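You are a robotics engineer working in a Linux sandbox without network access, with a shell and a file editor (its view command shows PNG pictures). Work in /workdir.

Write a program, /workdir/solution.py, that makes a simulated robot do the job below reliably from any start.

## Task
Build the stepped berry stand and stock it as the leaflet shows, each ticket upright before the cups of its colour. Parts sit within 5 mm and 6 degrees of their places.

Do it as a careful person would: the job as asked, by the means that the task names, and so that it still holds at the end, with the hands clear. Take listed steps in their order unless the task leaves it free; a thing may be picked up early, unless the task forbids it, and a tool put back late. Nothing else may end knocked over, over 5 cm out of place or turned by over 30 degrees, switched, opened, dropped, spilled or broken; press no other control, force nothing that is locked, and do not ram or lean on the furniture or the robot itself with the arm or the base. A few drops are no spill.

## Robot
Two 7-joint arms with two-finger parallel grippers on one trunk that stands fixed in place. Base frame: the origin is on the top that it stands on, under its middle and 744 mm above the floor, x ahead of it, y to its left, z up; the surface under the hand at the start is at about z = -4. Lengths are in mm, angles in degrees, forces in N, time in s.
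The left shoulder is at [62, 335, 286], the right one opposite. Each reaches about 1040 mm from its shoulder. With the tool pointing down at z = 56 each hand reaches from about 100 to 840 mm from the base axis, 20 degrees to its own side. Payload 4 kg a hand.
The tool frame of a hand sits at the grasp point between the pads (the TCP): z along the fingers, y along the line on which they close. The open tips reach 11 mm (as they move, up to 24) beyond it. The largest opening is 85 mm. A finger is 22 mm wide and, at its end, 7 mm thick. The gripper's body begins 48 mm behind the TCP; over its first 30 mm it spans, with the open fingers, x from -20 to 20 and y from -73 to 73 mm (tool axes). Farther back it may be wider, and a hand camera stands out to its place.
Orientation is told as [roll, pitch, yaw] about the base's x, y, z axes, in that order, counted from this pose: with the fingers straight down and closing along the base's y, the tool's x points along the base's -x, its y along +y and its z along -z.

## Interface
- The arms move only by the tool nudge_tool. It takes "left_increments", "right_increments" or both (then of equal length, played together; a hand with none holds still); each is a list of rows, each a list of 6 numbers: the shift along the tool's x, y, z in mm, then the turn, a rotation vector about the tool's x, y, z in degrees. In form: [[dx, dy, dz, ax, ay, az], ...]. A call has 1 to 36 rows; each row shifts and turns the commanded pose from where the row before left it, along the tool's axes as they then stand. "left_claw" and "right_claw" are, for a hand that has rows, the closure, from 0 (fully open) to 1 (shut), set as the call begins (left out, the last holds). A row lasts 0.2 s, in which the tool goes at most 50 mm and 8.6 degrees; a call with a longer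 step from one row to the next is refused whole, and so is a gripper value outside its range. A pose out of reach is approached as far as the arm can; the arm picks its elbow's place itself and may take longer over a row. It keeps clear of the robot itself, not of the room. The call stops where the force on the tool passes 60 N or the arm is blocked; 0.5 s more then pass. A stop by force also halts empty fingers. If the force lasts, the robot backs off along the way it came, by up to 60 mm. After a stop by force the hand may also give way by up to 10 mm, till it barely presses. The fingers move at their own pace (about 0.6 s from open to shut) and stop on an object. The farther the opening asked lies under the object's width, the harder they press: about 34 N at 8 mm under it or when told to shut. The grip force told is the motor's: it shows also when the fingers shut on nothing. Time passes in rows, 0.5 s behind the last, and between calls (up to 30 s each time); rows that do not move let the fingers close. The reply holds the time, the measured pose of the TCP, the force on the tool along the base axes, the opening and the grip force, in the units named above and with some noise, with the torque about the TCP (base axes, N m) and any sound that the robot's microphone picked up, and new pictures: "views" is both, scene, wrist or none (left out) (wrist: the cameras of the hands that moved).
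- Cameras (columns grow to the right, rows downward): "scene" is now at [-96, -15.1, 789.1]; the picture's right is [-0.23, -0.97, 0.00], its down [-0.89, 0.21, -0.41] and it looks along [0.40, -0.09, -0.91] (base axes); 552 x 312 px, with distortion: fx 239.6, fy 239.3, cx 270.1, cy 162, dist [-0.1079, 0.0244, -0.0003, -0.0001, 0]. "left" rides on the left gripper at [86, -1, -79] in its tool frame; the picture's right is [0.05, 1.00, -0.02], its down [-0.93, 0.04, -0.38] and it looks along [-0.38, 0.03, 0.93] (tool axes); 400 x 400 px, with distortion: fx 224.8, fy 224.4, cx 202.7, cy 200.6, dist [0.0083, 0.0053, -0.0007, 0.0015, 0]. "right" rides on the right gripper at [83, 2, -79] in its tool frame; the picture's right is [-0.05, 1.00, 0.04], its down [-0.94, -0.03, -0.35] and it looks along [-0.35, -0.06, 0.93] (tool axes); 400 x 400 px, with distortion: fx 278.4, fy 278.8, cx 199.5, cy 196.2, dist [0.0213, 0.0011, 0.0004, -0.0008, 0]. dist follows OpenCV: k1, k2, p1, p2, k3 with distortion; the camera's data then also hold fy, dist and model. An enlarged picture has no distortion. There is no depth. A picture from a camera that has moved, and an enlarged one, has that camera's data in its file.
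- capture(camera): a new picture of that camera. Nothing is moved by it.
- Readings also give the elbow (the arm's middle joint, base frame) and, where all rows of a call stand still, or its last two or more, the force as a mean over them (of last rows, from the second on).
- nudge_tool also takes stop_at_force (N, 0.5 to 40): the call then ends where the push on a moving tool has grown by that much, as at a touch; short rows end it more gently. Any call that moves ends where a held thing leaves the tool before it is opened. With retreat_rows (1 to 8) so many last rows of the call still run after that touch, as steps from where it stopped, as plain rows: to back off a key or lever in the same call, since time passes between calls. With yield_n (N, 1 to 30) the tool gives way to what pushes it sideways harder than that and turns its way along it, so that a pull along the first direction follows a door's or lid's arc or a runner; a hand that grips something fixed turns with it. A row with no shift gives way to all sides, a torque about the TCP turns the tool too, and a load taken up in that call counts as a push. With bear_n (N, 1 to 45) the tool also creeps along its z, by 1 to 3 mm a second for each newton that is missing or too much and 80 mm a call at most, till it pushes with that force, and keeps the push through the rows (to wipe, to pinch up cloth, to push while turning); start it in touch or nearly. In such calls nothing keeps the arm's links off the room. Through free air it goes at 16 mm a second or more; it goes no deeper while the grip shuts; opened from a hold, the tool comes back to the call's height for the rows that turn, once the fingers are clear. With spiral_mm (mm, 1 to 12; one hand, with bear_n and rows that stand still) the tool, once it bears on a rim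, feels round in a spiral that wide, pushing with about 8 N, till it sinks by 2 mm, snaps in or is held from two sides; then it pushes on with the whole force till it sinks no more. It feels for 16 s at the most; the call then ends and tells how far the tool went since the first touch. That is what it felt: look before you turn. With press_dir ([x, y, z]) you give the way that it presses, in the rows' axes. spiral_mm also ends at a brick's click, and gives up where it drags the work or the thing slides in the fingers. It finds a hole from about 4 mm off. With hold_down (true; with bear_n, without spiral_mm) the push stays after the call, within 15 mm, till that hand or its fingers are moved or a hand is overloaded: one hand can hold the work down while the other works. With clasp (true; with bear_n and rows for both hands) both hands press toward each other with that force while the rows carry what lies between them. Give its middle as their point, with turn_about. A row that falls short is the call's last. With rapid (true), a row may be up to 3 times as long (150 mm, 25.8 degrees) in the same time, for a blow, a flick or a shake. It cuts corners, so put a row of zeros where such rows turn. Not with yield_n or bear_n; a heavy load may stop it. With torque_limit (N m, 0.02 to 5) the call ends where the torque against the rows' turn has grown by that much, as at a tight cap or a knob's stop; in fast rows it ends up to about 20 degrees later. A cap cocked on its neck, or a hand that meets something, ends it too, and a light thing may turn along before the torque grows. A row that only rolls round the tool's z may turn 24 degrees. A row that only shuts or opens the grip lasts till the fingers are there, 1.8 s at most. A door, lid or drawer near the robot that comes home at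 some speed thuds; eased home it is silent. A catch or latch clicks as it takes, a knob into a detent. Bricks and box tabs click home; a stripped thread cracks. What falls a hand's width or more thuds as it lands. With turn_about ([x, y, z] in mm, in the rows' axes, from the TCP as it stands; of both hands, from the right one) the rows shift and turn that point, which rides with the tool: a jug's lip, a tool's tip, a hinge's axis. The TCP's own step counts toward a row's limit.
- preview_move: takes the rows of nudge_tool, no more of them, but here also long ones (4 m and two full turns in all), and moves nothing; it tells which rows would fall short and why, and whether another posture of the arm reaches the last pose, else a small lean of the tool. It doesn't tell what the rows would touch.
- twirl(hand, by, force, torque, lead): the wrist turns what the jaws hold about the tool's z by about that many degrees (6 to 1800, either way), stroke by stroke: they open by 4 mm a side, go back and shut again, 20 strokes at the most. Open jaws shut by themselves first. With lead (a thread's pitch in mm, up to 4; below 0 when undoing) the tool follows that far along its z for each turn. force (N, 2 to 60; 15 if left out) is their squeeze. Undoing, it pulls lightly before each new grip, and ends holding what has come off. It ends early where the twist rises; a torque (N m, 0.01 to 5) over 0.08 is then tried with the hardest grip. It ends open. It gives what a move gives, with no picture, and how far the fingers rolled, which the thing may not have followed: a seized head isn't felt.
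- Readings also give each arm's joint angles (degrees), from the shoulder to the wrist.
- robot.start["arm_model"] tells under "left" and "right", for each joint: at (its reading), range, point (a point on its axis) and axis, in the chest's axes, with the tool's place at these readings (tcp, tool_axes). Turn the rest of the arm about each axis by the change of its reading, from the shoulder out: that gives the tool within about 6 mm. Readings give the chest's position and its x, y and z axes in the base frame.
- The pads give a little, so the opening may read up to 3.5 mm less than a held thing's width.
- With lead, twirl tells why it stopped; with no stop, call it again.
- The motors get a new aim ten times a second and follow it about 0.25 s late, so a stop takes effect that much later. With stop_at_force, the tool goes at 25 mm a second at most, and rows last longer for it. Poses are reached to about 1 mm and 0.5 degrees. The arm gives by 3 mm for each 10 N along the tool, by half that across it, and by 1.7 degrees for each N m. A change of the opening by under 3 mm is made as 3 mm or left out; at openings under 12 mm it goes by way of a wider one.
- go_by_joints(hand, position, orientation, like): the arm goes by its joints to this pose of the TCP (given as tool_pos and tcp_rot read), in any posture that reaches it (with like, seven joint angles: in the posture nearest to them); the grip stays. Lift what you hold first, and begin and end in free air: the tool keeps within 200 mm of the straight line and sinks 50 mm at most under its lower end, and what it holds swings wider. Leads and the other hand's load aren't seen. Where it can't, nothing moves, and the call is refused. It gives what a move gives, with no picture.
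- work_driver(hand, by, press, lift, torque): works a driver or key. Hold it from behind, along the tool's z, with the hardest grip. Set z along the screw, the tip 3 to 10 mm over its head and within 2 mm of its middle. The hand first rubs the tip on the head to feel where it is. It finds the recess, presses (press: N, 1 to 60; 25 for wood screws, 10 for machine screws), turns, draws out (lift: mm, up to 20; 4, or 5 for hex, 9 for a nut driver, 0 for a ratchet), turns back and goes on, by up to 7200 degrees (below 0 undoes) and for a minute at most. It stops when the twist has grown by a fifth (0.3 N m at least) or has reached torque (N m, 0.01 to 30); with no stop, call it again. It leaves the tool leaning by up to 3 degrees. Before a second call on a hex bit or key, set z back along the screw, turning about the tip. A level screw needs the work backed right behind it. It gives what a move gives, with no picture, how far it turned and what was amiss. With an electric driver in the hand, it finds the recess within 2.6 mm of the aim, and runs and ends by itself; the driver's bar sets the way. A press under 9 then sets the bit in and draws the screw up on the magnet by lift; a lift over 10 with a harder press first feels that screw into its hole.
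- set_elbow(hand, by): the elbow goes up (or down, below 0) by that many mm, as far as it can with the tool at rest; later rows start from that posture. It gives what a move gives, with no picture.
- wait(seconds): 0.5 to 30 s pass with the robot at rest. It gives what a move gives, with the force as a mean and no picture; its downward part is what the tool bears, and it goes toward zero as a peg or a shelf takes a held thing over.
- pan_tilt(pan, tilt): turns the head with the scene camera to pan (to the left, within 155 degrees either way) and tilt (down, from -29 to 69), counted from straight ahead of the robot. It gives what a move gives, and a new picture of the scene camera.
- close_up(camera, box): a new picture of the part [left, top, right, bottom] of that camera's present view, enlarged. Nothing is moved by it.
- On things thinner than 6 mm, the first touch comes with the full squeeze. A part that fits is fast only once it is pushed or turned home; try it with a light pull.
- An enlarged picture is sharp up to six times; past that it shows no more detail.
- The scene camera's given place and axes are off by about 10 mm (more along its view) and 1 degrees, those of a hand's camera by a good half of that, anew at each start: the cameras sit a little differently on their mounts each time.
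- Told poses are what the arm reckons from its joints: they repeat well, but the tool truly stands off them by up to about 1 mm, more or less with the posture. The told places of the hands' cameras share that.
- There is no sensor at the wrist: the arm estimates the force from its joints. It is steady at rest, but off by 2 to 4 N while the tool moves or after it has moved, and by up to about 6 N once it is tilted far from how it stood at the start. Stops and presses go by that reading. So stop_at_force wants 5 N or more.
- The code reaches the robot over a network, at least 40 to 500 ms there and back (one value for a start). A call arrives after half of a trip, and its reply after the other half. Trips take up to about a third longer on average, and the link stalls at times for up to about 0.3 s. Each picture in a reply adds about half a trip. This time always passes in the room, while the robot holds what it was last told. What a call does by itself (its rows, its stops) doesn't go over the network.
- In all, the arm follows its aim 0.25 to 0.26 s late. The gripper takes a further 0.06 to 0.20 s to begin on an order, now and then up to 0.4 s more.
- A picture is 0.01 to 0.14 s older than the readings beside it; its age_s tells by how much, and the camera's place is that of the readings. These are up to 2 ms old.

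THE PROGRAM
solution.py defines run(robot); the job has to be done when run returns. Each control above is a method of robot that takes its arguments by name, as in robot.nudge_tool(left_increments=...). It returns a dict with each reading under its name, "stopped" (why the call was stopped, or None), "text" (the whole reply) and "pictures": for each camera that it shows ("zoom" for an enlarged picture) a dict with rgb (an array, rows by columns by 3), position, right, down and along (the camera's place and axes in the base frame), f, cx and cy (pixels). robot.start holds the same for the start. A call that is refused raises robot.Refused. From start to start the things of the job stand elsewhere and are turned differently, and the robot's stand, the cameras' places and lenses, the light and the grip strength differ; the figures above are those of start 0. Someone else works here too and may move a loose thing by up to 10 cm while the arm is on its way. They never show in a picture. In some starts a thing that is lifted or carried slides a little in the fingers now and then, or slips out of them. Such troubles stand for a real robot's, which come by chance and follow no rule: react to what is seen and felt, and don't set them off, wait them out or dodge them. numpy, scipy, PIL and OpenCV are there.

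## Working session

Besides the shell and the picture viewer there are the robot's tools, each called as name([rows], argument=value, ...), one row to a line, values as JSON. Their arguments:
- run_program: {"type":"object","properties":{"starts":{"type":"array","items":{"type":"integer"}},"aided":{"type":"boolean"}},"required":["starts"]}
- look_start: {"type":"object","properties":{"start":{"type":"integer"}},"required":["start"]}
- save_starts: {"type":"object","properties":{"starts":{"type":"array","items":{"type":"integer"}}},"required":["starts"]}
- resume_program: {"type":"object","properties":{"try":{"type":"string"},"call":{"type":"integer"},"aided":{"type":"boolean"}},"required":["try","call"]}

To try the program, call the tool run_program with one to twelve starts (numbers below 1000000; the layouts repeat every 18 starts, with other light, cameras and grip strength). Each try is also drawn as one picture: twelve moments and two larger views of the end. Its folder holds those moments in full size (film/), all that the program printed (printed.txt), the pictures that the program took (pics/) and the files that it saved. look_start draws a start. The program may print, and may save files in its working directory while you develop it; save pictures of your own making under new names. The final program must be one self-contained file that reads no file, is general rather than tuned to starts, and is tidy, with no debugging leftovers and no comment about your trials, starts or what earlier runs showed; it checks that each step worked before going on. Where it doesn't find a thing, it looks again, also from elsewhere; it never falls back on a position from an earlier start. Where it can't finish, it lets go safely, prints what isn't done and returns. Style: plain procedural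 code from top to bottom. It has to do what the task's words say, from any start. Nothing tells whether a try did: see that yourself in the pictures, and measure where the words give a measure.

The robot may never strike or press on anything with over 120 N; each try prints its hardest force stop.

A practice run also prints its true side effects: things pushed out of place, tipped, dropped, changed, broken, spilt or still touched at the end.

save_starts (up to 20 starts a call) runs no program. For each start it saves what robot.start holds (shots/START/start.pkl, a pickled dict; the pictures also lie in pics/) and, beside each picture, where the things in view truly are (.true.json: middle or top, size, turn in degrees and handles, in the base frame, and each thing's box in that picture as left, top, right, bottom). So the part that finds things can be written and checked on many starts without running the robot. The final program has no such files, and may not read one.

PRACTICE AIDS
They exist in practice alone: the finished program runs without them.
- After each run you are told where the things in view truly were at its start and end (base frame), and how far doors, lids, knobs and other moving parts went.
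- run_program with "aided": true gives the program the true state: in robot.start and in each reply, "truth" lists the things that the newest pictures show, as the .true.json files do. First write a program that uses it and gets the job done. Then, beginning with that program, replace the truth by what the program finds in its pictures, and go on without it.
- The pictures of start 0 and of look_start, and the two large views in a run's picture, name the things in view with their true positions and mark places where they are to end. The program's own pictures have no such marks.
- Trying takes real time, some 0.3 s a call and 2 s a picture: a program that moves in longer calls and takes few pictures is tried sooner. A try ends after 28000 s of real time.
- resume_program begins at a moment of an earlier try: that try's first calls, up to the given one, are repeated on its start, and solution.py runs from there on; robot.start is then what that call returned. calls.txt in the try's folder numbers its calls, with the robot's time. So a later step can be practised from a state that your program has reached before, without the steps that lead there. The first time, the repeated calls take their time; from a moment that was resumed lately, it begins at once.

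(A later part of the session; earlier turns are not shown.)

```bash
cd /workdir && cat src/20_shapes.py src/25_clear.py
```

```text
# ---------------------------------------------------------------- shapes of the parts

def block(low, high, rounding=0.0):
    """A box with rounded edges as one row: axes, middle, half sizes, rounding."""
    low, high = np.asarray(low, float), np.asarray(high, float)
    return np.r_[np.eye(3).ravel(), (low + high) / 2, np.abs(high - low) / 2 - rounding, rounding]


def rod(a, b, radius):
    along = unit(np.subtract(b, a))
    side = unit(np.cross(along, np.eye(3)[np.argmin(np.abs(along))]))
    return np.r_[side, np.cross(along, side), along, np.add(a, b) / 2, 0, 0, length(np.subtract(b, a)) / 2, radius]


def moved(blocks, pose, scale=1.0):
    blocks = np.reshape(blocks, (-1, 16))
    axes = blocks[:, :9].reshape(-1, 3, 3) @ pose[:3, :3].T
    return np.c_[axes.reshape(-1, 9), apply(pose, blocks[:, 9:12] * scale), blocks[:, 12:] * scale]


def within_blocks(points, blocks):
    """Coordinates of points in the axes of each block."""
    axes = blocks[:, :9].reshape(-1, 3, 3)
    local = points @ axes.reshape(-1, 3).T - np.einsum("nij,nj->ni", axes, blocks[:, 9:12]).ravel()
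    return local.reshape(*points.shape[:-1], -1, 3)


def oblong(x, y, z, size_x, size_y):
    return np.array([[-1, -1, 0], [1, -1, 0], [1, 1, 0], [-1, 1, 0]]) * [size_x / 2, size_y / 2, 0] + [x, y, z]


def circle(x, y, z, radius, count=32):
    angle = np.arange(count) * 2 * np.pi / count
    return np.c_[x + radius * np.cos(angle), y + radius * np.sin(angle), np.full(count, z)]


def edge(a, b, inner, outer, tint, spacing):
    """Samples of an edge that shows while the face on its left is seen and the other is not.

    A row holds the place, the edge's direction, the two faces' normals and the colour weights.
    """
    count = max(1, round(length(b - a) / spacing))
    share = (np.arange(count)[:, None] + 1) / (count + 1)
    return np.c_[a + (b - a) * share, np.tile(np.r_[unit(b - a), inner, outer, tint], (count, 1))]


def solid_edges(low, high, tint, spacing, parts="low high wall"):
    """Outline samples of the solid between two rings that run anticlockwise as seen from beyond the second."""
    up = unit(high.mean(0) - low.mean(0))
    walls = unit(np.cross(np.roll(low, -1, 0) - low, high - low))
    rows = []
    for i, wall in enumerate(walls):
        j = (i + 1) % len(walls)
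        for part, a, b, other in (("low", low[i], low[j], -up), ("high", high[j], high[i], up),
                                  ("wall", low[j], high[j], walls[j])):
            if part in parts:
                rows += [edge(a, b, wall, other, tint, spacing), edge(b, a, other, wall, tint, spacing)]
    return np.vstack(rows)


def ring_edges(ring, tint, spacing):
    """Samples of a patch or hole on an upward face."""
    return np.vstack([edge(a, b, Z, -Z, tint, spacing) for a, b in zip(ring, np.roll(ring, -1, 0))])


def plinth_shape():
    p = PLINTH
    edges = [solid_edges(oblong(0, 0, 0, p.length, p.width), oblong(0, 0, p.height, p.length, p.width), WOODEN, 14),
             ring_edges(oblong(0, p.rail_y, p.rail_top, p.rail_length, p.rail_width), BRIGHT, 10)]
    for i in (-1, 1):
        edges.append(ring_edges(oblong(i * p.groove_x, p.groove_y, p.height, p.groove_width, p.groove_length), -BRIGHT, 5))
    for i in (-1, 0, 1):
        edges.append(ring_edges(oblong(i * p.pitch, p.rail_y, p.rail_top, p.slot_length, p.slot_width), -BRIGHT, 6))
    blocks = [block([-p.length / 2, -p.width / 2, 0], [p.length / 2, p.width / 2, p.height]),
              block([-p.rail_length / 2, p.rail_y - p.rail_width / 2, 0],
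                    [p.rail_length / 2, p.rail_y + p.rail_width / 2, p.rail_top])]
    return np.vstack(edges), np.array(blocks), np.vstack([circle(0, 0, p.height, 100, 8), oblong(0, 0, p.height, 200, 200)])


def side_shape():
    s = SIDE
    profile, edges, blocks = [[-1.5 * s.run, 0, 0]], [], []
    for i in range(3):
        x, top = (i - 1) * s.run, s.low + i * s.rise
        profile += [[x - s.run / 2, 0, top], [x + s.run / 2, 0, top]]
        edges += [solid_edges(circle(x, 0, top, s.peg_radius, 16), circle(x, 0, top + s.peg_shoulder, s.peg_radius, 16), WOODEN, 4),
                  ring_edges(oblong(x, 0, top, s.run, s.thickness), CHALKY, 6),
                  edge(*oblong(x, 0, top, s.run, s.thickness)[[3, 0]], Z, -Z, CHALKY, 1.5)]
        blocks += [block([x - s.run / 2, -s.thickness / 2, 0], [1.5 * s.run, s.thickness / 2, top]),
                   block([x - 2.7, -2.7, top], [x + 2.7, 2.7, top + s.peg_height])]
    profile = np.array(profile + [[1.5 * s.run, 0, 0]])
    edges.append(solid_edges(profile - Y * s.thickness / 2, profile + Y * s.thickness / 2, CHALKY, 6))
    spots = [[(i - 1) * s.run + x, 0, s.low + i * s.rise - z] for i in range(3) for x, z in ((-24, 7), (-12, 1), (12, 1), (24, 7))]
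    return np.vstack(edges), np.array(blocks), np.array(spots)


def tread_shape():
    t = TREAD
    edges = [solid_edges(oblong(0, 0, 0, t.length, t.width), oblong(0, 0, t.height, t.length, t.width), WOODEN, 8)]
    edges += [ring_edges(circle(i * t.pitch, 0, t.height, t.pocket_radius), -BRIGHT, 8) for i in (-1, 0, 1)]
    edges += [ring_edges(circle(i * t.hole_x, 0, t.height, t.hole_radius, 16), -BRIGHT, 8) for i in (-1, 1)]
    blocks = [block([-t.length / 2, -t.width / 2, 0], [t.length / 2, t.width / 2, t.height])]
    return np.vstack(edges), np.array(blocks), np.vstack([oblong(0, 0, t.height, x, 34) for x in (74, 200, 254)])


def ticket_shape(tint):
    t = TICKET
    edges = solid_edges(oblong(0, 0, 0, t.length, t.thickness), oblong(0, 0, t.height, t.length, t.thickness), tint, 2)
    blocks = [block([-t.length / 2, -t.thickness / 2, 0], [t.length / 2, t.thickness / 2, t.height])]
    return edges, np.array(blocks), np.array([[x, 0, z] for x in (-22, -18, 18, 22) for z in (20, 36)])


def cup_shape(tint):
    c = CUP
    collar = circle(0, 0, c.neck, c.rim_radius, 48)
    edges = [solid_edges(circle(0, 0, 0, c.foot_radius), circle(0, 0, c.neck, c.neck_radius), tint, 3, "low wall"),
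             solid_edges(collar, circle(0, 0, c.rim, c.rim_radius, 48), BRIGHT, 8, "low high"),
             ring_edges(circle(0, 0, c.rim, c.mouth_radius, 48), -BRIGHT, 8)]
    spots = np.vstack([circle(0, 0, z, radius, 8) for z, radius in ((2, 15), (25, 18), (49, 18), (58, 9))])
    return np.vstack(edges), np.array([block([-14, -14, c.rim], [14, 14, 0.93 * c.height])]), spots


def leaflet_shape():
    size = LEAFLET.width, LEAFLET.height
    blocks = [block([-size[0] / 2, 0, -6], [size[0] / 2, size[1], 0])]
    return ring_edges(oblong(0, size[1] / 2, 0, *size), BRIGHT, 12), np.array(blocks), oblong(0, size[1] / 2, 0, *np.subtract(size, 50))


def new_thing(kind, pose=None, colour=None):
    """A thing has edges to fit, spots that show its paint, a core that hides its own edges and blocks to keep clear of."""
    shape, paint = {"plinth": (plinth_shape, "wood"), "side": (side_shape, "white"), "tread": (tread_shape, "wood"),
                    "ticket": (ticket_shape, colour), "cup": (cup_shape, colour), "leaflet": (leaflet_shape, "white")}[kind]
    edges, core, spots = shape(COLOURS[colour]) if colour else shape()
    blocks = np.array([rod(8 * Z, (CUP.rim + 1) * Z, CUP.rim_radius)]) if kind == "cup" else core
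    return SimpleNamespace(kind=kind, colour=colour, name=f"{colour or ''} {kind}".strip(), pose=pose, edges=edges,
                           spots=spots, paint=paint, core=core, blocks=blocks, seat=None, sunk=RACK.depth * (kind in ("side", "ticket")))


# ---------------------------------------------------------------- shape of the robot

def tip_reach(opening):
    """How far the finger tips stand out beyond the tool's middle."""
    return 24 - 57 * (1 - np.sqrt(1 - ((opening / 2 - 6) / 57) ** 2))


def hand_blocks(opening):
    """Five blocks for the body and the camera, then those of the fingers."""
    tip, half = tip_reach(opening), opening / 2
    blocks = [block([-20, -64 - opening / 10, -105], [20, 64 + opening / 10, -56], 8),
              block([-38, -40, -200], [38, 40, -96], 20),
              block([-54, -17, -121], [-30, 17, -82]),
              block([64, -17, -116], [103, 17, -78], 8),
              block([36, -48, -170], [81, 48, -136], 6)]
    for sign in (-1, 1):
        blocks += [block([-11, sign * half, tip - 38], [11, sign * (half + 7), tip]),
                   block([-11, sign * half, tip - 40], [11, sign * (half + 13.5), tip - 6])]
        root, knuckle, back, heel, crank = [1, sign, 1] * np.array([
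            [0, 13, -77], [0, half + 8, tip - 45], [0, half + 9, tip - 14], [0, half + 26, tip - 51],
            [0, 55 + opening / 11, -63 - opening / 4]])
        for a, b, width in ((root, knuckle, 19.5), (knuckle, heel, 14), (back, heel, 14), (heel, crank, 16)):
            link = block([-width, -length(b - a) / 2 - 6, -6], [width, length(b - a) / 2 + 6, 6], 4)
            blocks.append(moved(link, shift(*(a + b) / 2) @ turn(X, bearing(*(b - a)[1:])))[0])
    return np.array(blocks)


def arm_blocks(w, hand):
    arm = w.arms[hand]
    tool, places, _ = (value[0] for value in chain(arm, w.reading[hand + "_joint angles"]))
    bones = [arm.shoulder * [1, 1, 0], arm.shoulder, places[3], places[5], places[6]]
    limbs = [rod(a, b, radius) for a, b, radius in zip(bones, bones[1:], (50, 60, 52, 44))]
    return np.vstack([limbs, moved(hand_blocks(w.reading[hand + "_width"]), tool)])


def mast_blocks():
    return np.array([block([-50, -50, -60], [50, 50, 34], 20), block([-75, -28, 20], [72, 28, 88], 4),
                     rod([0, 0, 70], [-160, 0, 780], 22), rod([-160, 0, 790], [-110, 0, 790], 75)])


# ---------------------------------------------------------------- clearance

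def beads(blocks, size):
    """Balls (place, radius) that cover the surfaces of blocks."""
    found = []
    for b in blocks:
        half = b[12:15] + b[15]
        radius = min(half.min(), max(size, b[15]))
        inner = half - radius
        grid = np.stack(np.meshgrid(*[np.linspace(-h, h, int(np.ceil(2 * h / (1.3 * max(radius, size)))) + 1) for h in inner]),
                        -1).reshape(-1, 3)
        grid = grid[(np.abs(grid) >= inner - 1e-6).any(1)]
        found.append(np.c_[grid @ b[:9].reshape(3, 3) + b[9:12], np.full(len(grid), radius)])
    return np.vstack(found)


def clearance(points, radii, blocks):
    """Least distance of each row of balls from the blocks."""
    least = np.full(len(points), 200.0)
    if not len(points) or not len(blocks):
        return least
    middles = points.mean(1)
    spans = (length(points - middles[:, None]) + radii).max(1)
    rough = length(np.maximum(np.abs(within_blocks(middles, blocks)) - blocks[:, 12:15], 0)) - blocks[:, 15]
    for b, near in zip(blocks, rough.T - spans < 60):
        if near.any():
            over = np.abs((points[near] - b[9:12]) @ b[:9].reshape(3, 3).T) - b[12:15]
            away = length(np.maximum(over, 0)) + np.minimum(over.max(-1), 0) - b[15] - radii
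            least[near] = np.minimum(least[near], away.min(1))
    return least


def swollen(blocks, by):
    return blocks + np.r_[np.zeros(15), by]


def other_hand(hand):
    return HANDS[hand == "left"]


def part_blocks(w, skip):
    return np.vstack([np.empty((0, 16))] + [moved(t.blocks, t.pose, w.scale) for t in w.things
                                            if t.pose is not None and not any(t is other for other in skip)])


def surroundings(w, skip=()):
    return np.vstack([block([-400, -1500, -500], [1500, 1500, w.table]), *w.room.values(), part_blocks(w, skip)])


def own_column(w, hand):
    shoulder = w.arms[hand].shoulder
    return np.array([rod(shoulder * [1, 1, 0], shoulder, 54), rod(shoulder - 40 * Z, shoulder, 72)])


def hand_room(w, hand, tools, balls, skip=()):
    """Clearance of balls that ride on the tool, for each of its poses."""
    blocks = np.vstack([surroundings(w, skip), swollen(arm_blocks(w, other_hand(hand)), 30), own_column(w, hand),
                        swollen(mast_blocks(), 6)])
    return clearance(apply(tools, balls[:, :3]), balls[:, 3], blocks)


def limb_room(w, hand, joints, skip=()):
    """Clearance of upper arm, forearm and wrist for each posture."""
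    _, places, _ = chain(w.arms[hand], joints)
    points = np.concatenate([np.linspace(places[:, a], places[:, b], count, axis=1)[:, first:]
                             for a, b, count, first in ((1, 3, 10, 3), (3, 5, 8, 1), (5, 6, 5, 1))], 1)
    blocks = np.vstack([surroundings(w, skip), swollen(arm_blocks(w, other_hand(hand)), 20), swollen(mast_blocks(), 20)])
    return np.minimum(clearance(points, np.repeat([58, 52, 42], [7, 7, 4]), blocks),
                      clearance(points[:, 12:], 44, own_column(w, hand)))
```

```bash
cd /workdir && cat src/30_see.py src/40_act.py
```

```text
# ---------------------------------------------------------------- fitting shapes to pictures

def lens(view, correction):
    """Matrix from the base frame to pixels; the correction is shift, turn and change of focal length in percent."""
    focal = view.focal * (1 + correction[6] / 100)
    inner = np.array([[focal, 0, view.middle[0], 0], [0, focal, view.middle[1], 0], [0, 0, 1, 0], [0, 0, 0, 1]])
    return inner @ inverse(view.pose @ twist(correction))


def lens_of(w, view):
    return lens(view, w.correction[view.camera])


def eye_of(w, view):
    return (view.pose @ twist(w.correction[view.camera]))[:3, 3]


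def project(matrix, points):
    seen = apply(matrix, points)
    return seen[..., :2] / np.maximum(seen[..., 2:], 1e-3) - 1e6 * (seen[..., 2:] < 10)


def on_level(w, view, pixels, level):
    """Where the rays through pixels meet a level plane."""
    pixels, eye = np.asarray(pixels, float), eye_of(w, view)
    rays = apply(inverse(lens_of(w, view)), np.concatenate([pixels, np.ones_like(pixels[..., :1])], -1)) - eye
    return eye + rays * (level - eye[2]) / np.minimum(rays[..., 2:], -1e-3)


def in_picture(view, pixels, border=3):
    return ((pixels > border) & (pixels < np.array(view.image.shape[1::-1]) - 1 - border)).all(-1)


def sample(image, pixels):
    flat = np.clip(pixels, -9, 9999).astype(np.float32).reshape(-1, 2)
    padded = np.resize(flat, (len(flat) // 1024 + 1, 1024, 2))
    values = cv2.remap(image, padded, None, cv2.INTER_LINEAR, borderMode=cv2.BORDER_REPLICATE)
    return values.reshape(-1, *image.shape[2:])[:len(flat)].reshape(*pixels.shape[:-1], *image.shape[2:])


def hidden(points, eye, blocks, margin):
    """Which points have a block between them and the eye."""
    if not len(points) or not len(blocks):
        return np.zeros(len(points), bool)
    start = within_blocks(points, blocks)
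    way = within_blocks(eye, blocks) - start + 1e-9
    half = blocks[:, 12:15] + blocks[:, 15:] + margin
    a, b = (-half - start) / way, (half - start) / way
    return (np.maximum(np.minimum(a, b).max(-1), 0) < np.minimum(np.maximum(a, b).min(-1), 0.9)).any(-1)


def sized(pose, scale):
    return pose @ np.diag([scale, scale, scale, 1.0])


def visible_edges(w, view, thing, pose):
    """The thing's edge samples that the view should show."""
    eye, placed = eye_of(w, view), sized(pose, w.scale)
    own_eye = apply(inverse(placed), eye)
    toward = unit(own_eye - thing.edges[:, :3])
    edges = thing.edges[((toward * thing.edges[:, 6:9]).sum(1) > 0) & ((toward * thing.edges[:, 9:12]).sum(1) <= 0)
                        & (np.abs((toward * thing.edges[:, 3:6]).sum(1)) < 0.96) & (thing.edges[:, 2] >= thing.sunk)]
    edges = edges[in_picture(view, project(lens_of(w, view) @ placed, edges[:, :3]))]
    points = apply(placed, edges[:, :3])
    return edges[~(hidden(edges[:, :3], own_eye, thing.core, -0.15) | hidden(points, eye, view.robot, 1.5)
                   | hidden(points, eye, part_blocks(w, [thing]), -0.3))]


def edge_pixels(matrix, edges):
    """Pixels of edge samples and the directions from them into their faces."""
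    pixels = project(matrix, edges[:, :3])
    along = unit(project(matrix, edges[:, :3] + 0.2 * edges[:, 3:6]) - pixels)
    return pixels, along[..., ::-1] * [1, -1]


def find_steps(view, pixels, inward, tints, reach):
    """Offset and strength of the colour step nearest to each expected edge point."""
    offsets = np.arange(-reach - 3, reach + 3.01, 0.5)
    sideways = inward[:, None, None, ::-1] * [1, -1] * np.array([-1.5, -0.5, 0.5, 1.5])[:, None]
    colours = sample(view.image, pixels[:, None, None] + inward[:, None, None] * offsets[:, None, None] + sideways).mean(2)
    slope = ndimage.gaussian_filter1d((colours * tints[:, None]).sum(-1), 1.8, axis=1, order=1) * 2
    slope /= colours.mean((1, 2))[:, None] + 15
    before, middle, after = slope[:, 4:-6], slope[:, 5:-5], slope[:, 6:-4]
    peaks = np.where((middle >= before) & (middle > after), np.maximum(middle, 0), 0)
    best = np.arange(len(pixels)), np.argmax(peaks / (1 + (offsets[5:-5] / reach) ** 2), 1)
    fine = 0.25 * (after[best] - before[best]) / np.maximum(2 * middle[best] - before[best] - after[best], 1e-9)
    return offsets[5:-5][best[1]] + np.clip(fine, -0.25, 0.25), peaks[best]


def fit(sights, matrices, spread, reaches, guess=0.0):
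    """Finds the unknowns that lay edge samples on the pictures' edges.

    sights pairs views with samples, matrices(unknowns) gives each pair's projection and spread says how far
    the unknowns may stray from zero. Returns them, their uncertainty and the share of samples found per pair.
    """
    spread = np.asarray(spread, float)
    values = guess + np.zeros(len(spread))
    for reach in reaches:
        found, weights = [], []
        for (view, edges), matrix in zip(sights, matrices(values)):
            pixels, inward = edge_pixels(matrix, edges)
            offset, strength = find_steps(view, pixels, inward, edges[:, 12:], reach)
            found.append((edges[:, :3], pixels + inward * offset[:, None], inward))
            weights.append(np.clip((strength - 0.008) / 0.05, 0, 1))
        weights = np.concatenate(weights)

        def misses(unknowns):
            return np.concatenate([((project(matrix, points) - pixels) * inward).sum(1)
                                   for (points, pixels, inward), matrix in zip(found, matrices(unknowns))])

        miss = misses(values)
        rates = np.stack([misses(values + 0.001 * step) - miss for step in np.diag(spread)], 1) / 0.001
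        for tolerance in reach * np.array([0.8, 0.5, 0.3, 0.25]):
            weighted = rates.T * (weights / (1 + (miss / tolerance) ** 2) ** 2 / (3 * tolerance) ** 2)
            doubt = np.linalg.inv(weighted @ rates + np.eye(len(spread)))
            step = -doubt @ (weighted @ miss + values / spread)
            values, miss = values + step * spread, miss + rates @ step
    good = np.split((np.abs(miss) < 1.2) & (weights > 0.1), np.cumsum([len(edges) for _, edges in sights])[:-1])
    return values, np.sqrt(np.diag(doubt)) * spread, np.array([hits.mean() for hits in good])


# ---------------------------------------------------------------- moving

def call(w, control, **arguments):
    try:
        reply = getattr(w.robot, control)(**arguments)
    except w.robot.Refused as refusal:
        raise Trouble(f"{control} was refused: {refusal}") from None
    if "left_tool_pos" in reply:
        w.reading = reply
        for hand, thing in w.held.items():
            if thing:
                thing.pose = tool_of(w, hand) @ w.hold[hand]
    return reply


def tool_of(w, hand):
    roll, pitch, yaw = w.reading[hand + "_tcp_rot"]
    return shift(*w.reading[hand + "_tool_pos"]) @ turn(Z, yaw) @ turn(Y, pitch) @ turn(X, roll) @ DOWN


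def joints_of(w, hand):
    return np.array(w.reading[hand + "_joint angles"])


def nudge(w, hand, rows, opening=None, **options):
    if opening is not None:
        options[hand + "_claw"] = float(np.clip(1 - opening / 85, 0, 1))
    return call(w, "nudge_tool", **{hand + "_increments": np.asarray(rows, float).tolist()}, **options)


def set_fingers(w, hand, opening):
    return nudge(w, hand, np.zeros((3, 6)), opening)[hand + "_width"]


def rows_between(start, goal, pace):
    distance, angle = gap(start, goal)
    count = min(34, int(max(distance / pace, angle / min(8.0, pace))) + 1)
    poses = np.array([between(start, goal, i / count) for i in range(count + 1)])
    steps = inverse(poses[:-1]) @ poses[1:]
    return np.c_[steps[:, :3, 3], rotation_vector(steps)]


def glide(w, hand, goal, pace=25, opening=None):
    """Moves the tool along a straight line and lets it settle."""
    reply = nudge(w, hand, np.vstack([rows_between(tool_of(w, hand), goal, pace), np.zeros((1, 6))]), opening)
    distance, angle = gap(tool_of(w, hand), goal)
    if reply["stopped"] or distance > 8 or angle > 3:
        raise Trouble(reply["stopped"] or f"the {hand} hand fell short")


def feel(w, hand, goal, pace):
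    """Moves the tool along a straight line until it touches something; tells whether it did."""
    rows = np.vstack([rows_between(tool_of(w, hand), goal, pace), np.zeros((1, 6))])
    return bool(nudge(w, hand, rows, stop_at_force=8)["stopped"])


def carried_balls(w, hand):
    blocks = hand_blocks(w.reading[hand + "_width"])
    if w.held[hand]:
        blocks = np.vstack([blocks, moved(w.held[hand].blocks, w.hold[hand], w.scale)])
    return beads(blocks, 14)


def posture_room(w, hand, joints):
    """Clearance of the whole arm with its load; the limbs need more of it than the hand."""
    skip = [w.held[hand]]
    return np.minimum(hand_room(w, hand, chain(w.arms[hand], joints)[0], carried_balls(w, hand), skip),
                      limb_room(w, hand, joints, skip) - 5)


def route(w, hand, goal):
    """Postures to pass on a clear way to the goal posture."""
    arm, start = w.arms[hand], joints_of(w, hand)
    ends = np.array([start, goal])
    end_tools, end_room = chain(arm, ends)[0], np.minimum(posture_room(w, hand, ends), 25)
    nodes = [ends]
    for way in (np.array([Z, Z]), unit(Z - 2 * end_tools[:, :3, 2])):
        joints = ends
        for rise in (50, 100, 150, 200):
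            tools = end_tools.copy()
            tools[:, :3, 3] += rise * way
            joints, reached = follow(arm, joints, tools)
            nodes.append(joints[reached])
    for share in (0, 0.33, 0.67, 1):
        first, *_, last = start + (goal - start) * share
        nodes += [[[first * keep, lean, 0, bend, 0, 180 - lean - bend, last]]
                  for keep in (1, 0.6) for lean, bend in ((-12, 115), (8, 100), (3, 86), (25, 70))]
    nodes.append((start + goal) / 2 + w.random.normal(size=(40, 7)) * [30, 20, 30, 20, 20, 25, 40] + [0, -10, 0, -10, 0, 10, 0])
    nodes = np.vstack(nodes)
    nodes = nodes[(np.arange(len(nodes)) < 2) | (joint_room(arm, nodes) > 3) & (posture_room(w, hand, nodes) > end_room.min() - 2)]
    costs = np.abs(nodes[:, None] - nodes).max(-1) + 0.3 * length(nodes[:, None] - nodes) + 25
    checked = set()
    for _ in range(400):
        before = dijkstra(costs, indices=1, return_predecessors=True)[1]
        if before[0] < 0:
            break
        path = [0]
        while path[-1] != 1:
            path.append(before[path[-1]])
        legs = [leg for leg in zip(path, path[1:]) if leg not in checked]
        if not legs:
            return nodes[path[1:]]
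        for a, b in legs:
            joints = np.linspace(nodes[a], nodes[b], int(costs[a, b] / 3))
            tools = chain(arm, joints)[0]
            away = length(tools[:, None, :3, 3] - end_tools[:, :3, 3])
            checked.add((a, b))
            if (posture_room(w, hand, joints) < np.minimum((end_room - 3 + away / 10).min(1), 22)).any():
                costs[a, b] = costs[b, a] = np.inf
    raise Trouble(f"no clear way for the {hand} arm")


def travel(w, hand, goal):
    """Takes the arm to a posture."""
    if np.abs(joints_of(w, hand) - goal).max() < 1:
        return
    for joints in route(w, hand, goal):
        tool = chain(w.arms[hand], joints)[0][0]
        reply = call(w, "go_by_joints", hand=hand, position=tool[:3, 3].tolist(), like=joints.tolist(),
                     orientation=Rotation.from_matrix((tool @ DOWN)[:3, :3]).as_euler("xyz", degrees=True).tolist())
        if reply["stopped"] or gap(tool_of(w, hand), tool)[0] > 10:
            raise Trouble(reply["stopped"] or f"the {hand} arm fell short")
    call(w, "wait", seconds=0.5)


def best_postures(w, hand, paths, skip=()):
    """For each row of tool poses, the best posture in which to begin it and its cost (infinite if there is none)."""
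    arm, swivels = w.arms[hand], np.array([0, 14, -14, 28, -28, 44, -44, 60, -60, 80, -80])
    poses = np.repeat(paths, len(swivels), 0)
    first, usable = postures(arm, poses[:, 0], np.tile(swivels, len(paths)))
    cost = np.where(usable, np.tile((swivels / 60) ** 2, len(paths)), np.inf)
    joints, worst = first.copy(), np.zeros(len(first))
    for i in range(paths.shape[1]):
        alive = np.flatnonzero(np.isfinite(cost))
        if not len(alive):
            break
        joints[alive], reached = follow(arm, joints[alive], poses[alive, i])
        slack, room = joint_room(arm, joints[alive]), limb_room(w, hand, joints[alive], skip)
        cost[alive[~reached | (slack < 3) | (room < 12)]] = np.inf
        strain = (np.maximum(1 - slack / 16, 0) ** 2 + np.maximum(1 - room / 50, 0) ** 2
                  + 0.3 * np.maximum(1 - np.abs(joints[alive, 5]) / 20, 0) ** 2)
        worst[alive] = np.maximum(worst[alive], 5 * strain)
    cost = (cost + worst).reshape(len(paths), -1)
    return first.reshape(len(paths), -1, 7)[np.arange(len(paths)), cost.argmin(1)], cost.min(1)


def visit(w, hand, tools, costs=0.0):
    """Takes the tool to whichever of the poses suits the arm best."""
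    joints, strain = best_postures(w, hand, tools[:, None], [w.held[hand]])
    strain += costs + np.abs(joints - joints_of(w, hand)).max(1) / 200
    strain[hand_room(w, hand, tools, carried_balls(w, hand), [w.held[hand]]) < 22] = np.inf
    if not np.isfinite(strain.min()):
        raise Trouble(f"the {hand} hand cannot get there")
    travel(w, hand, joints[strain.argmin()])


def back_off(w, hand):
    """Raises the hand a little, as far as that goes."""
    tool = tool_of(w, hand)
    if tool[2, 3] < 200:
        nudge(w, hand, rows_between(tool, shift(z=LIFT) @ tool, 15))


# ---------------------------------------------------------------- taking pictures

def camera_pose(picture):
    pose = shift(*picture["position"])
    pose[:3, :3] = Rotation.from_matrix(np.c_[picture["right"], picture["down"], picture["along"]]).as_matrix()
    return pose


def snap(w, camera, box=None):
    """An undistorted view, white balanced, with the robot's shape at that moment."""
    height, width = w.robot.start["pictures"][camera]["rgb"].shape[:2]
    box = [0, 0, width, height] if box is None else [int(value) for value in box]
    picture = call(w, "close_up", camera=camera, box=box)["pictures"]["zoom"]
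    return SimpleNamespace(camera=camera, pose=camera_pose(picture), focal=picture["f"],
                           middle=np.array([picture["cx"], picture["cy"]]), maps={},
                           image=(picture["rgb"] * w.balance[camera]).astype(np.float32),
                           robot=np.vstack([arm_blocks(w, "left"), arm_blocks(w, "right"), mast_blocks()[:-1]]))


def snap_at(w, camera, points):
    """An enlarged view that frames the points as far as the camera sees them."""
    data = w.robot.start["pictures"][camera]
    pose = w.head if camera == "scene" else tool_of(w, camera) @ w.mount[camera]
    seen = apply(inverse(pose @ twist(w.correction[camera])), points)
    flat = np.clip(seen[:, :2] / np.maximum(seen[:, 2:], 1), -1.5, 1.5)
    radius = (flat ** 2).sum(1, keepdims=True)
    size = np.array(data["rgb"].shape[1::-1])
    first, second = data.get("dist", (0, 0))[:2]
    pixels = np.clip(flat * (1 + first * radius + second * radius ** 2) * data["f"] + [data["cx"], data["cy"]], 0, size)
    span = size * np.clip((np.ptp(pixels, axis=0) / size).max(), 0.22, 1)
    corner = np.clip((pixels.min(0) + pixels.max(0) - span) / 2, 0, size - span)
    return snap(w, camera, np.r_[corner, corner + span])


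def turn_head(w, pan, tilt):
    w.head = camera_pose(call(w, "pan_tilt", pan=float(pan), tilt=float(tilt))["pictures"]["scene"])


def stitched(tiles):
    """One view from enlarged views that were taken from the same place."""
    focal = tiles[0].focal
    middle = np.max([tile.middle * focal / tile.focal for tile in tiles], 0)
    size = middle + np.max([(tile.image.shape[1::-1] - tile.middle) * focal / tile.focal for tile in tiles], 0)
    total = 0
    for tile in tiles:
        zoom = focal / tile.focal
        weight = np.outer(*[np.hanning(count) for count in tile.image.shape[:2]])[..., None] ** 2 + 1e-6
        total += cv2.warpAffine((np.dstack([tile.image, np.ones_like(weight)]) * weight).astype(np.float32),
                                np.c_[zoom * np.eye(2), middle - zoom * tile.middle], tuple(size.astype(int)))
    return SimpleNamespace(**{**vars(tiles[0]), "middle": middle, "image": total[..., :3] / np.maximum(total[..., 3:], 1e-12)})


def panorama(w):
    size = np.array(w.robot.start["pictures"]["scene"]["rgb"].shape[1::-1])
    corners = [np.array([x, y]) for y in (0, 0.32, 0.64) for x in (0, 0.32, 0.64)]
    return stitched([snap(w, "scene", np.r_[corner * size, (corner + 0.36) * size]) for corner in corners])
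```

```bash
cd /workdir && cat src/50_find.py src/60_survey.py
```

```text
# ---------------------------------------------------------------- finding things

def grid(low, high, step, level):
    return np.stack(np.meshgrid(np.arange(low[0], high[0], step), np.arange(low[1], high[1], step), level), -1).reshape(-1, 3)


def open_to(w, view, points):
    """Which points are in the picture and not behind the robot."""
    return in_picture(view, project(lens_of(w, view), points)) & ~hidden(points, eye_of(w, view), view.robot, 0)


def table_colour(w, view):
    """The commonest nearly neutral colour at the table's level."""
    points = grid([0, -500], [700, 500], 8, w.table)
    colours = sample(cv2.blur(view.image, (5, 5)), project(lens_of(w, view), points[open_to(w, view, points)]))
    logs = np.log(np.vstack([colours, np.full(3, np.median(view.image))]) + 4)
    cast = np.zeros(2)
    for share in (60, 50, 40):
        away = length(np.diff(logs) - cast)
        common = np.median(logs[away <= np.percentile(away, share)], 0)
        cast = np.diff(common)
    return np.exp(common) - 4


def balanced(w, view):
    """Sets the camera's white balance from this view."""
    table = table_colour(w, view)
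    w.balance[view.camera] = w.balance[view.camera] * table.mean() / table
    view.image = (view.image * table.mean() / table).astype(np.float32)
    return view


def pixels_per_mm(w, view):
    return view.focal / max(1.2 * eye_of(w, view)[2], 150)


def paint_map(w, view, paint):
    """1 where the view shows the paint, with lettering and small gaps filled in, and 0 elsewhere."""
    if paint not in view.maps:
        soft = cv2.GaussianBlur(view.image, (0, 0), 1.0)
        red, green, blue = cv2.split(np.log(soft + 4))
        hue, saturation = bearing(red - green, green - blue), np.hypot(red - green, green - blue)
        if paint == "white":
            mask = (saturation < 0.16) & (soft.mean(-1) > 1.15 * table_colour(w, view).mean())
        else:
            middle, leeway, least = PAINTS[paint]
            mask = (np.abs(wrap(hue - middle)) < leeway) & (saturation > least)
        size = 2 * round(4 * pixels_per_mm(w, view)) + 1
        view.maps[paint] = cv2.morphologyEx(cv2.medianBlur(mask.astype(np.uint8), 3), cv2.MORPH_CLOSE,
                                            cv2.getStructuringElement(cv2.MORPH_ELLIPSE, (size, size))).astype(np.float32)
    return view.maps[paint]


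def search(w, view, thing, places, turns, step, count, least):
    """The poses, made of a place and a turn, in which the thing's paint and outline match the view best."""
    matrix, eye = lens_of(w, view), eye_of(w, view)
    reach = 0.5 * step * pixels_per_mm(w, view) + 0.5
    soft, paint = (cv2.GaussianBlur(image, (0, 0), 0.6 * reach) for image in (view.image, paint_map(w, view, thing.paint)))
    edges = w.random.permutation(thing.edges[thing.edges[:, 2] >= thing.sunk])[:2000 if thing.kind == "cup" else 300]
    if least:
        middle = apply(sized(turns[0], w.scale), thing.spots)[:, 2].mean() * Z
        places = places[sample(cv2.dilate(paint, np.ones((15, 15))), project(matrix, places + middle)) > 0.5]
        places = places[open_to(w, view, places + middle)]
    else:
        edges = visible_edges(w, view, thing, thing.pose)
    found = []
    for turned in turns:
        placed = sized(turned, w.scale)
        spots, near = apply(placed, thing.spots), places
        for some, needed in ((spots[::len(spots) // 3], 0.6 * least), (spots, least)):
            share = sample(paint, project(matrix, near[:, None] + some)).mean(1) * bool(least)
            near, share = near[share >= needed], share[share >= needed]
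        points = apply(placed, edges[:, :3])
        along, inner, outer = (edges[:, i:i + 3] @ turned[:3, :3].T for i in (3, 6, 9))
        which, edge_of = np.nonzero(((eye - near) @ inner.T > (points * inner).sum(1))
                                    & ((eye - near) @ outer.T <= (points * outer).sum(1)))
        pixels, inward = edge_pixels(matrix, np.c_[near[which] + points[edge_of], along[edge_of]])
        inside, outside = sample(soft, pixels + reach * inward), sample(soft, pixels - reach * inward)
        rise = ((inside - outside) * edges[edge_of, 12:]).sum(1) / ((inside + outside).mean(1) / 2 + 15)
        outline = np.bincount(which, np.tanh(np.maximum(rise, 0) / 0.15), len(near)) / (np.bincount(which, None, len(near)) + 1)
        found += [(outline[i] + share[i], shift(*near[i]) @ turned) for i in np.argsort(-outline - share)[:40 * count]]
    best = []
    for _, pose in sorted(found, key=lambda pair: -pair[0]):
        if all(length(pose[:3, 3] - other[:3, 3]) > 2.5 * step for other in best):
            best.append(pose)
            if len(best) == count:
                break
    return best


def refine(w, views, thing, pose, spread, reaches, axes=np.eye(4), riders=()):
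    """The thing's pose fitted to the views, and the share of its outline that they show.

    The spread holds the leeway along and about the given axes. Riders are things that sit on it and move with it.
    """
    support = 0.0
    seats = [(thing, np.eye(4))] + [(rider, rider.seat) for rider in riders]
    for stage in (reaches[:-1], reaches[-2:]):
        seen = [(view, visible_edges(w, view, part, pose @ seat), seat) for view in views for part, seat in seats]
        seen = [sight for sight in seen if len(sight[1]) > 11]
        if not seen:
            return pose, 0.0
        middle = shift(*apply(sized(pose, w.scale), thing.spots.mean(0)) - axes[:3, 3]) @ axes
        before = np.array([lens_of(w, view) @ middle for view, _, _ in seen])
        after = np.array([sized(inverse(middle) @ pose @ seat, w.scale) for _, _, seat in seen])
        values, _, shares = fit([sight[:2] for sight in seen], lambda v: before @ twist(v) @ after, spread, stage)
        pose = middle @ twist(values) @ inverse(middle) @ pose
        support = np.average(shares, weights=[len(edges) for _, edges, _ in seen])
    return pose, support


def painted(w, view, thing, pose):
    """Share of the thing's spots that show its paint."""
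    spots = apply(sized(pose, w.scale), thing.spots)
    spots = spots[open_to(w, view, spots)]
    return (sample(paint_map(w, view, thing.paint), project(lens_of(w, view), spots)).sum() + 0.7) / (len(spots) + 1)


def best_match(w, view, thing, starts, spread, axes=np.eye(4)):
    """The best of the fits from several starting poses, and the trust that it deserves."""
    best = None, 0.0
    for start in starts:
        reach = int(np.clip(max(spread[:2]) * view.focal / length(eye_of(w, view) - start[:3, 3]), 4, 12))
        pose, support = refine(w, [view], thing, start, spread, [reach, reach, 3, 2, 2], axes)
        trust = support * min(1.0, painted(w, view, thing, pose) / 0.65)
        if trust > best[1] + 0.01:
            best = pose, trust
    return best


def locate(w, view, thing, spread, axes=np.eye(4)):
    """Pose and trust of a thing that stands within a few spreads of where it is expected."""
    middle = shift(*apply(sized(thing.pose, w.scale), thing.spots.mean(0)) - axes[:3, 3]) @ axes
    axis = np.argmax(spread[3:])
    turns = middle @ turn(np.eye(3)[axis], np.arange(-3, 4) * spread[3 + axis]) @ inverse(middle) @ thing.pose
    steps = [np.arange(-round(1.5 * reach), round(1.5 * reach) + 1) * 2.5 * (reach > 1) for reach in spread[:3]]
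    places = np.unique(np.stack(np.meshgrid(*steps), -1).reshape(-1, 3), axis=0) @ axes[:3, :3].T
    return best_match(w, view, thing, [thing.pose] + search(w, view, thing, places, turns, 2.5, 3, 0.0), spread, axes)


def find_and_size(w, view, thing, low, high, turns):
    """Pose and scale of a large thing whose size is known only roughly."""
    places = grid(low, high, 10, w.table + np.array([-40, 0, 40]))
    pose, trust = best_match(w, view, thing, search(w, view, thing, places, turns, 13, 4, 0.7), [13, 13, 30, 0.2, 0.2, 5])
    if trust < 0.6:
        raise Trouble(f"the {thing.name} was not found")
    eye = eye_of(w, view)
    factor = (eye[2] - w.table) / (eye[2] - pose[2, 3])
    return shift(*(factor - 1) * (pose[:3, 3] - eye)) @ pose, factor * w.scale


def table_edge(w, view, frame, outward, across, sense):
    """How far along the frame's x the table ends: where the brightness steps up (sense 1) or down (-1) along a line."""
    points = apply(frame, np.stack(np.meshgrid(outward, across, 0), -1).reshape(-1, 3))
    level = np.log(sample(view.image, project(lens_of(w, view), points)).mean(1) + 8)
    clear = open_to(w, view, points) & ~hidden(points + 9 * Z, eye_of(w, view), surroundings(w), 6) & (level > 2.2)
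    level, clear = level.reshape(len(across), -1), clear.reshape(len(across), -1)
    clear = clear[:, 6:] & clear[:, :-6]
    steps = np.tanh(sense * (level[:, 6:] - level[:, :-6]) / 0.25) * clear
    return outward[3 + np.argmax(steps.sum(0) / (clear.sum(0) + 0.3 * len(across)))]


def find_room(w, view):
    """Finds the leaflet, the walls behind it and on the right, and the next table on the left."""
    plain = SimpleNamespace(**{**vars(w), "scale": 1.0, "room": {}})
    leaflet = new_thing("leaflet")
    pose, size = find_and_size(plain, view, leaflet, [380, -450], [800, 450], turn(Z, np.arange(-118, -61, 2)) @ turn(X, LEAFLET.slope))
    frame = shift(*pose[:3, 3]) @ turn(Z, yaw_of(pose) + 90)
    plain.room["leaflet"] = moved(leaflet.blocks, pose, size)
    back = table_edge(plain, view, frame, np.arange(110, 400, 3), np.arange(-500, 600, 10), 1)
    right = table_edge(plain, view, frame @ turn(Z, -90), np.arange(240, 900, 3), np.arange(-500, back, 8), 1)
    left = table_edge(plain, view, frame @ turn(Z, 90), np.arange(240, 1100, 3), np.arange(-back, 500, 8), -1)
    w.room.update(leaflet=swollen(plain.room["leaflet"], 6), walls=moved(
        [block([back - 15, -1500, 0], [back + 300, 1500, 1500]), block([-1500, -right - 300, 0], [back, 15 - right, 1500]),
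         block([-900, left + 50, 0], [back, left + 900, 230])], frame))
    w.leaflet = sized(pose, size)
    w.top = SimpleNamespace(frame=frame, low=[-700, 10 - right], high=[back, left])


def free_places(w, view, step, around):
    """Points of the table that the view shows; around is a point and a radius, or None."""
    places = apply(w.top.frame, grid(w.top.low, w.top.high, step, 0)) * [1, 1, 0] + w.table * Z
    if around:
        places = places[length(places[:, :2] - around[0][:2]) < around[1]]
    places = places[in_picture(view, project(lens_of(w, view), places))]
    return places[~hidden(places, eye_of(w, view), w.room["leaflet"], -6)]


def find_upright(w, view, thing, around=None):
    """Looks for a loose thing that stands as it was laid out."""
    step, yaws, needed = {"plinth": (10, np.arange(0, 360, 4), 0.7), "side": (7, np.arange(0, 360, 6), 0.7), "tread": (7, np.arange(0, 180, 4), 0.84),
                          "ticket": (4, np.arange(0, 180, 9), 0.72), "cup": (3, [0], 0.56)}[thing.kind]
    places = free_places(w, view, step, around) + RACK.floor * Z * bool(thing.sunk)
    places = places[clearance(places[:, None] + 8 * Z, 0.0, part_blocks(w, [thing])) > 14]
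    starts = search(w, view, thing, places, turn(Z, yaws), step, 4, 0.6 if thing.colour else 0.7)
    pose, trust = best_match(w, view, thing, starts, [step, step, 0.5, 0.1, 0.1, 5])
    print(" ", thing.name, round(trust, 2), end="")  # DEV
    if trust > needed:
        thing.pose = pose
        if thing.sunk:
            rack = block([-112, -22, -4], [112, 22, 16]) if thing.kind == "side" else block([-40, -12, -4], [40, 12, 14])
            w.room[id(thing)], thing.home = moved(rack, pose, w.scale), pose
    return trust > needed


def find_missing(w, view):
    given_up = set()
    for thing in w.things:
        if thing.pose is None and thing.name not in given_up and not find_upright(w, view, thing):
            given_up.add(thing.name)
    return sorted(given_up)


# ---------------------------------------------------------------- getting to know the table

def look_at(w, hand, point, distance, spin=None, lean=0.0):
    """A view of the point from a hand's camera, with the tool turned about as wished."""
    spins, leans = (values.ravel() for values in np.meshgrid(np.arange(-180, 180, 15), np.arange(-40, 41, 10)))
    tools = turn(Z, spins) @ turn(Y, leans) @ DOWN
    tools[:, :3, 3] = point - tools[:, :3, :3] @ apply(w.mount[hand], distance * Z)
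    visit(w, hand, tools, ((leans - lean) / 15) ** 2 + (0 if spin is None else (wrap(spins - spin) / 30) ** 2))
    return snap(w, hand)


def find_plinth_and_room(w):
    """Returns the scene view in which they were found."""
    for pan, tilt in ((0, 58), (-14, 54), (14, 54), (0, 48)):
        turn_head(w, pan, tilt)
        view = balanced(w, panorama(w))
        try:
            w.plinth.pose, w.scale = find_and_size(w, view, w.plinth, [100, -480], [620, 480], turn(Z, np.arange(0, 360, 4)))
            find_room(w, view)
            return view
        except Trouble as trouble:
            print(f"Looking again: {trouble}.")
    raise Trouble("the plinth or the leaflet was not found")


def plinth_views(w, hand):
    """Views of the plinth from several sides and at several slants."""
    middle = w.plinth.pose[:3, 3]
    facing = bearing(*(middle - w.arms[hand].shoulder)[:2]) + 180
    views = []
    for spin, lean, distance, aside in ((-90, -15, 390, 0), (-45, 20, 330, 0), (0, 0, 460, 110), (0, 0, 290, 0), (0, 0, 400, -110),
                                        (45, 20, 400, 0), (90, -15, 340, 0)):
        try:
            views.append(look_at(w, hand, middle + apply(turn(Z, facing), aside * Y), distance, facing + spin, lean))
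        except Trouble as trouble:
            print(f"One view of the plinth is left out: {trouble}.")
            back_off(w, hand)
    if len(views) < 3:
        raise Trouble(f"the {hand} camera could not be calibrated")
    table = np.median([table_colour(w, view) for view in views], 0)
    w.balance[hand] = w.balance[hand] * table.mean() / table
    return views


def calibrate(w, views):
    """Fits the cameras' mountings together with the plinth's place, height and size."""
    cameras = list(w.correction)
    spread = np.r_[np.tile([6, 6, 6, 0.6, 0.6, 0.6, 0.3], 2), 10, 10, 15, 1, 1, 1, 0.3, 15, 15, 8, 1.5, 0.04]
    pose, scale, total = w.plinth.pose, w.scale, np.zeros(len(spread))

    def placed(v):
        return pose @ twist([*v[21:24], 0, 0, v[24]])

    def matrices(v):
        return [lens(view, v[7 * cameras.index(view.camera):]) @ sized(placed(v), scale * (1 + v[25])) for view in views]

    for reaches in ([30, 24, 18, 12, 8, 5], [5, 3, 2, 2, 2]):
        sights = [(view, visible_edges(w, view, w.plinth, w.plinth.pose)) for view in views]
        total, doubt, shares = fit(sights, matrices, spread, reaches, total)
        w.correction = dict(zip(cameras, total[:21].reshape(3, 7)))
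        w.plinth.pose, w.scale = placed(total), scale * (1 + total[25])
    w.table = w.plinth.pose[2, 3]
    print("calibrated", w.correction, doubt, shares, w.plinth.pose[:3, 3], yaw_of(w.plinth.pose), w.scale * 288)  # DEV
    if shares.min() < 0.5 or shares.mean() < 0.75:
        raise Trouble("the views of the plinth do not agree")


def find_parts(w, view):
    """Finds the missing parts in a scene view, and with the hands' cameras where that fails."""
    missing = find_missing(w, view)
    points = apply(w.top.frame, grid(np.add(w.top.low, [100, 120]), w.top.high, 240, 0))
    points = points[~hidden(points, eye_of(w, view), w.room["leaflet"], 0)]
    shown = [open_to(w, view, point + circle(0, 0, 0, 80)).mean() for point in points]
    while missing and len(points):
        kin = [t.pose[:3, 3] for t in w.things if t.pose is not None and t.seat is None and t.kind in " ".join(missing)]
        first = np.argmin(shown + length(points - np.mean(kin or [points[0]], 0)) / 400)
        try:
            missing = find_missing(w, look_with_either(w, points[first], 460))
        except Trouble as trouble:
            print(f"One look is left out: {trouble}.")
        print("looked", points[first], missing)  # DEV
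        points, shown = np.delete(points, first, 0), np.delete(shown, first)


def look_with_either(w, point, distance):
    hand = HANDS[bool(point[1] < 0)]
    travel(w, other_hand(hand), PARKED)
    return look_at(w, hand, point, distance)


def read_leaflet(w):
    """The colours of the three columns, left to right, from the leaflet's last panel."""
    panel = grid([LEAFLET.width * 0.16, 0], [LEAFLET.width * 0.5, LEAFLET.height * 0.32], 1, 0)
    points = apply(w.leaflet, panel)
    for attempt in range(3):
        view = look_with_either(w, points.mean(0), 300 + 60 * attempt) if attempt else snap_at(w, "scene", points)
        pixels = project(lens_of(w, view), points)
        counts = {colour: ndimage.uniform_filter1d(np.bincount((panel[:, 0] - panel[0, 0]).round().astype(int),
                                                               sample(paint_map(w, view, colour), pixels)), 11)
                  for colour in COLOURS}
        order = sorted(counts, key=lambda colour: counts[colour].argmax())
        pitches = np.diff([counts[colour].argmax() for colour in order])
        print("leaflet", order, pitches, [c.max() for c in counts.values()])  # DEV
        if min(count.max() for count in counts.values()) > 12 and pitches.min() > 0.6 * pitches.max():
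            return order
    raise Trouble("the leaflet could not be read")


def survey(w):
    """Measures the room and the cameras and finds all parts; the hands stay high meanwhile."""
    w.room["unseen"] = block([-400, -1500, 0], [1500, 1500, 130])
    for hand in HANDS:
        travel(w, hand, PARKED)
    views = [find_plinth_and_room(w)]
    for hand in HANDS:
        set_fingers(w, hand, 85)
        views += plinth_views(w, hand)
        travel(w, hand, PARKED)
    calibrate(w, views)
    find_room(w, views[0])
    w.columns = read_leaflet(w)
    find_parts(w, views[0])
    del w.room["unseen"]
```

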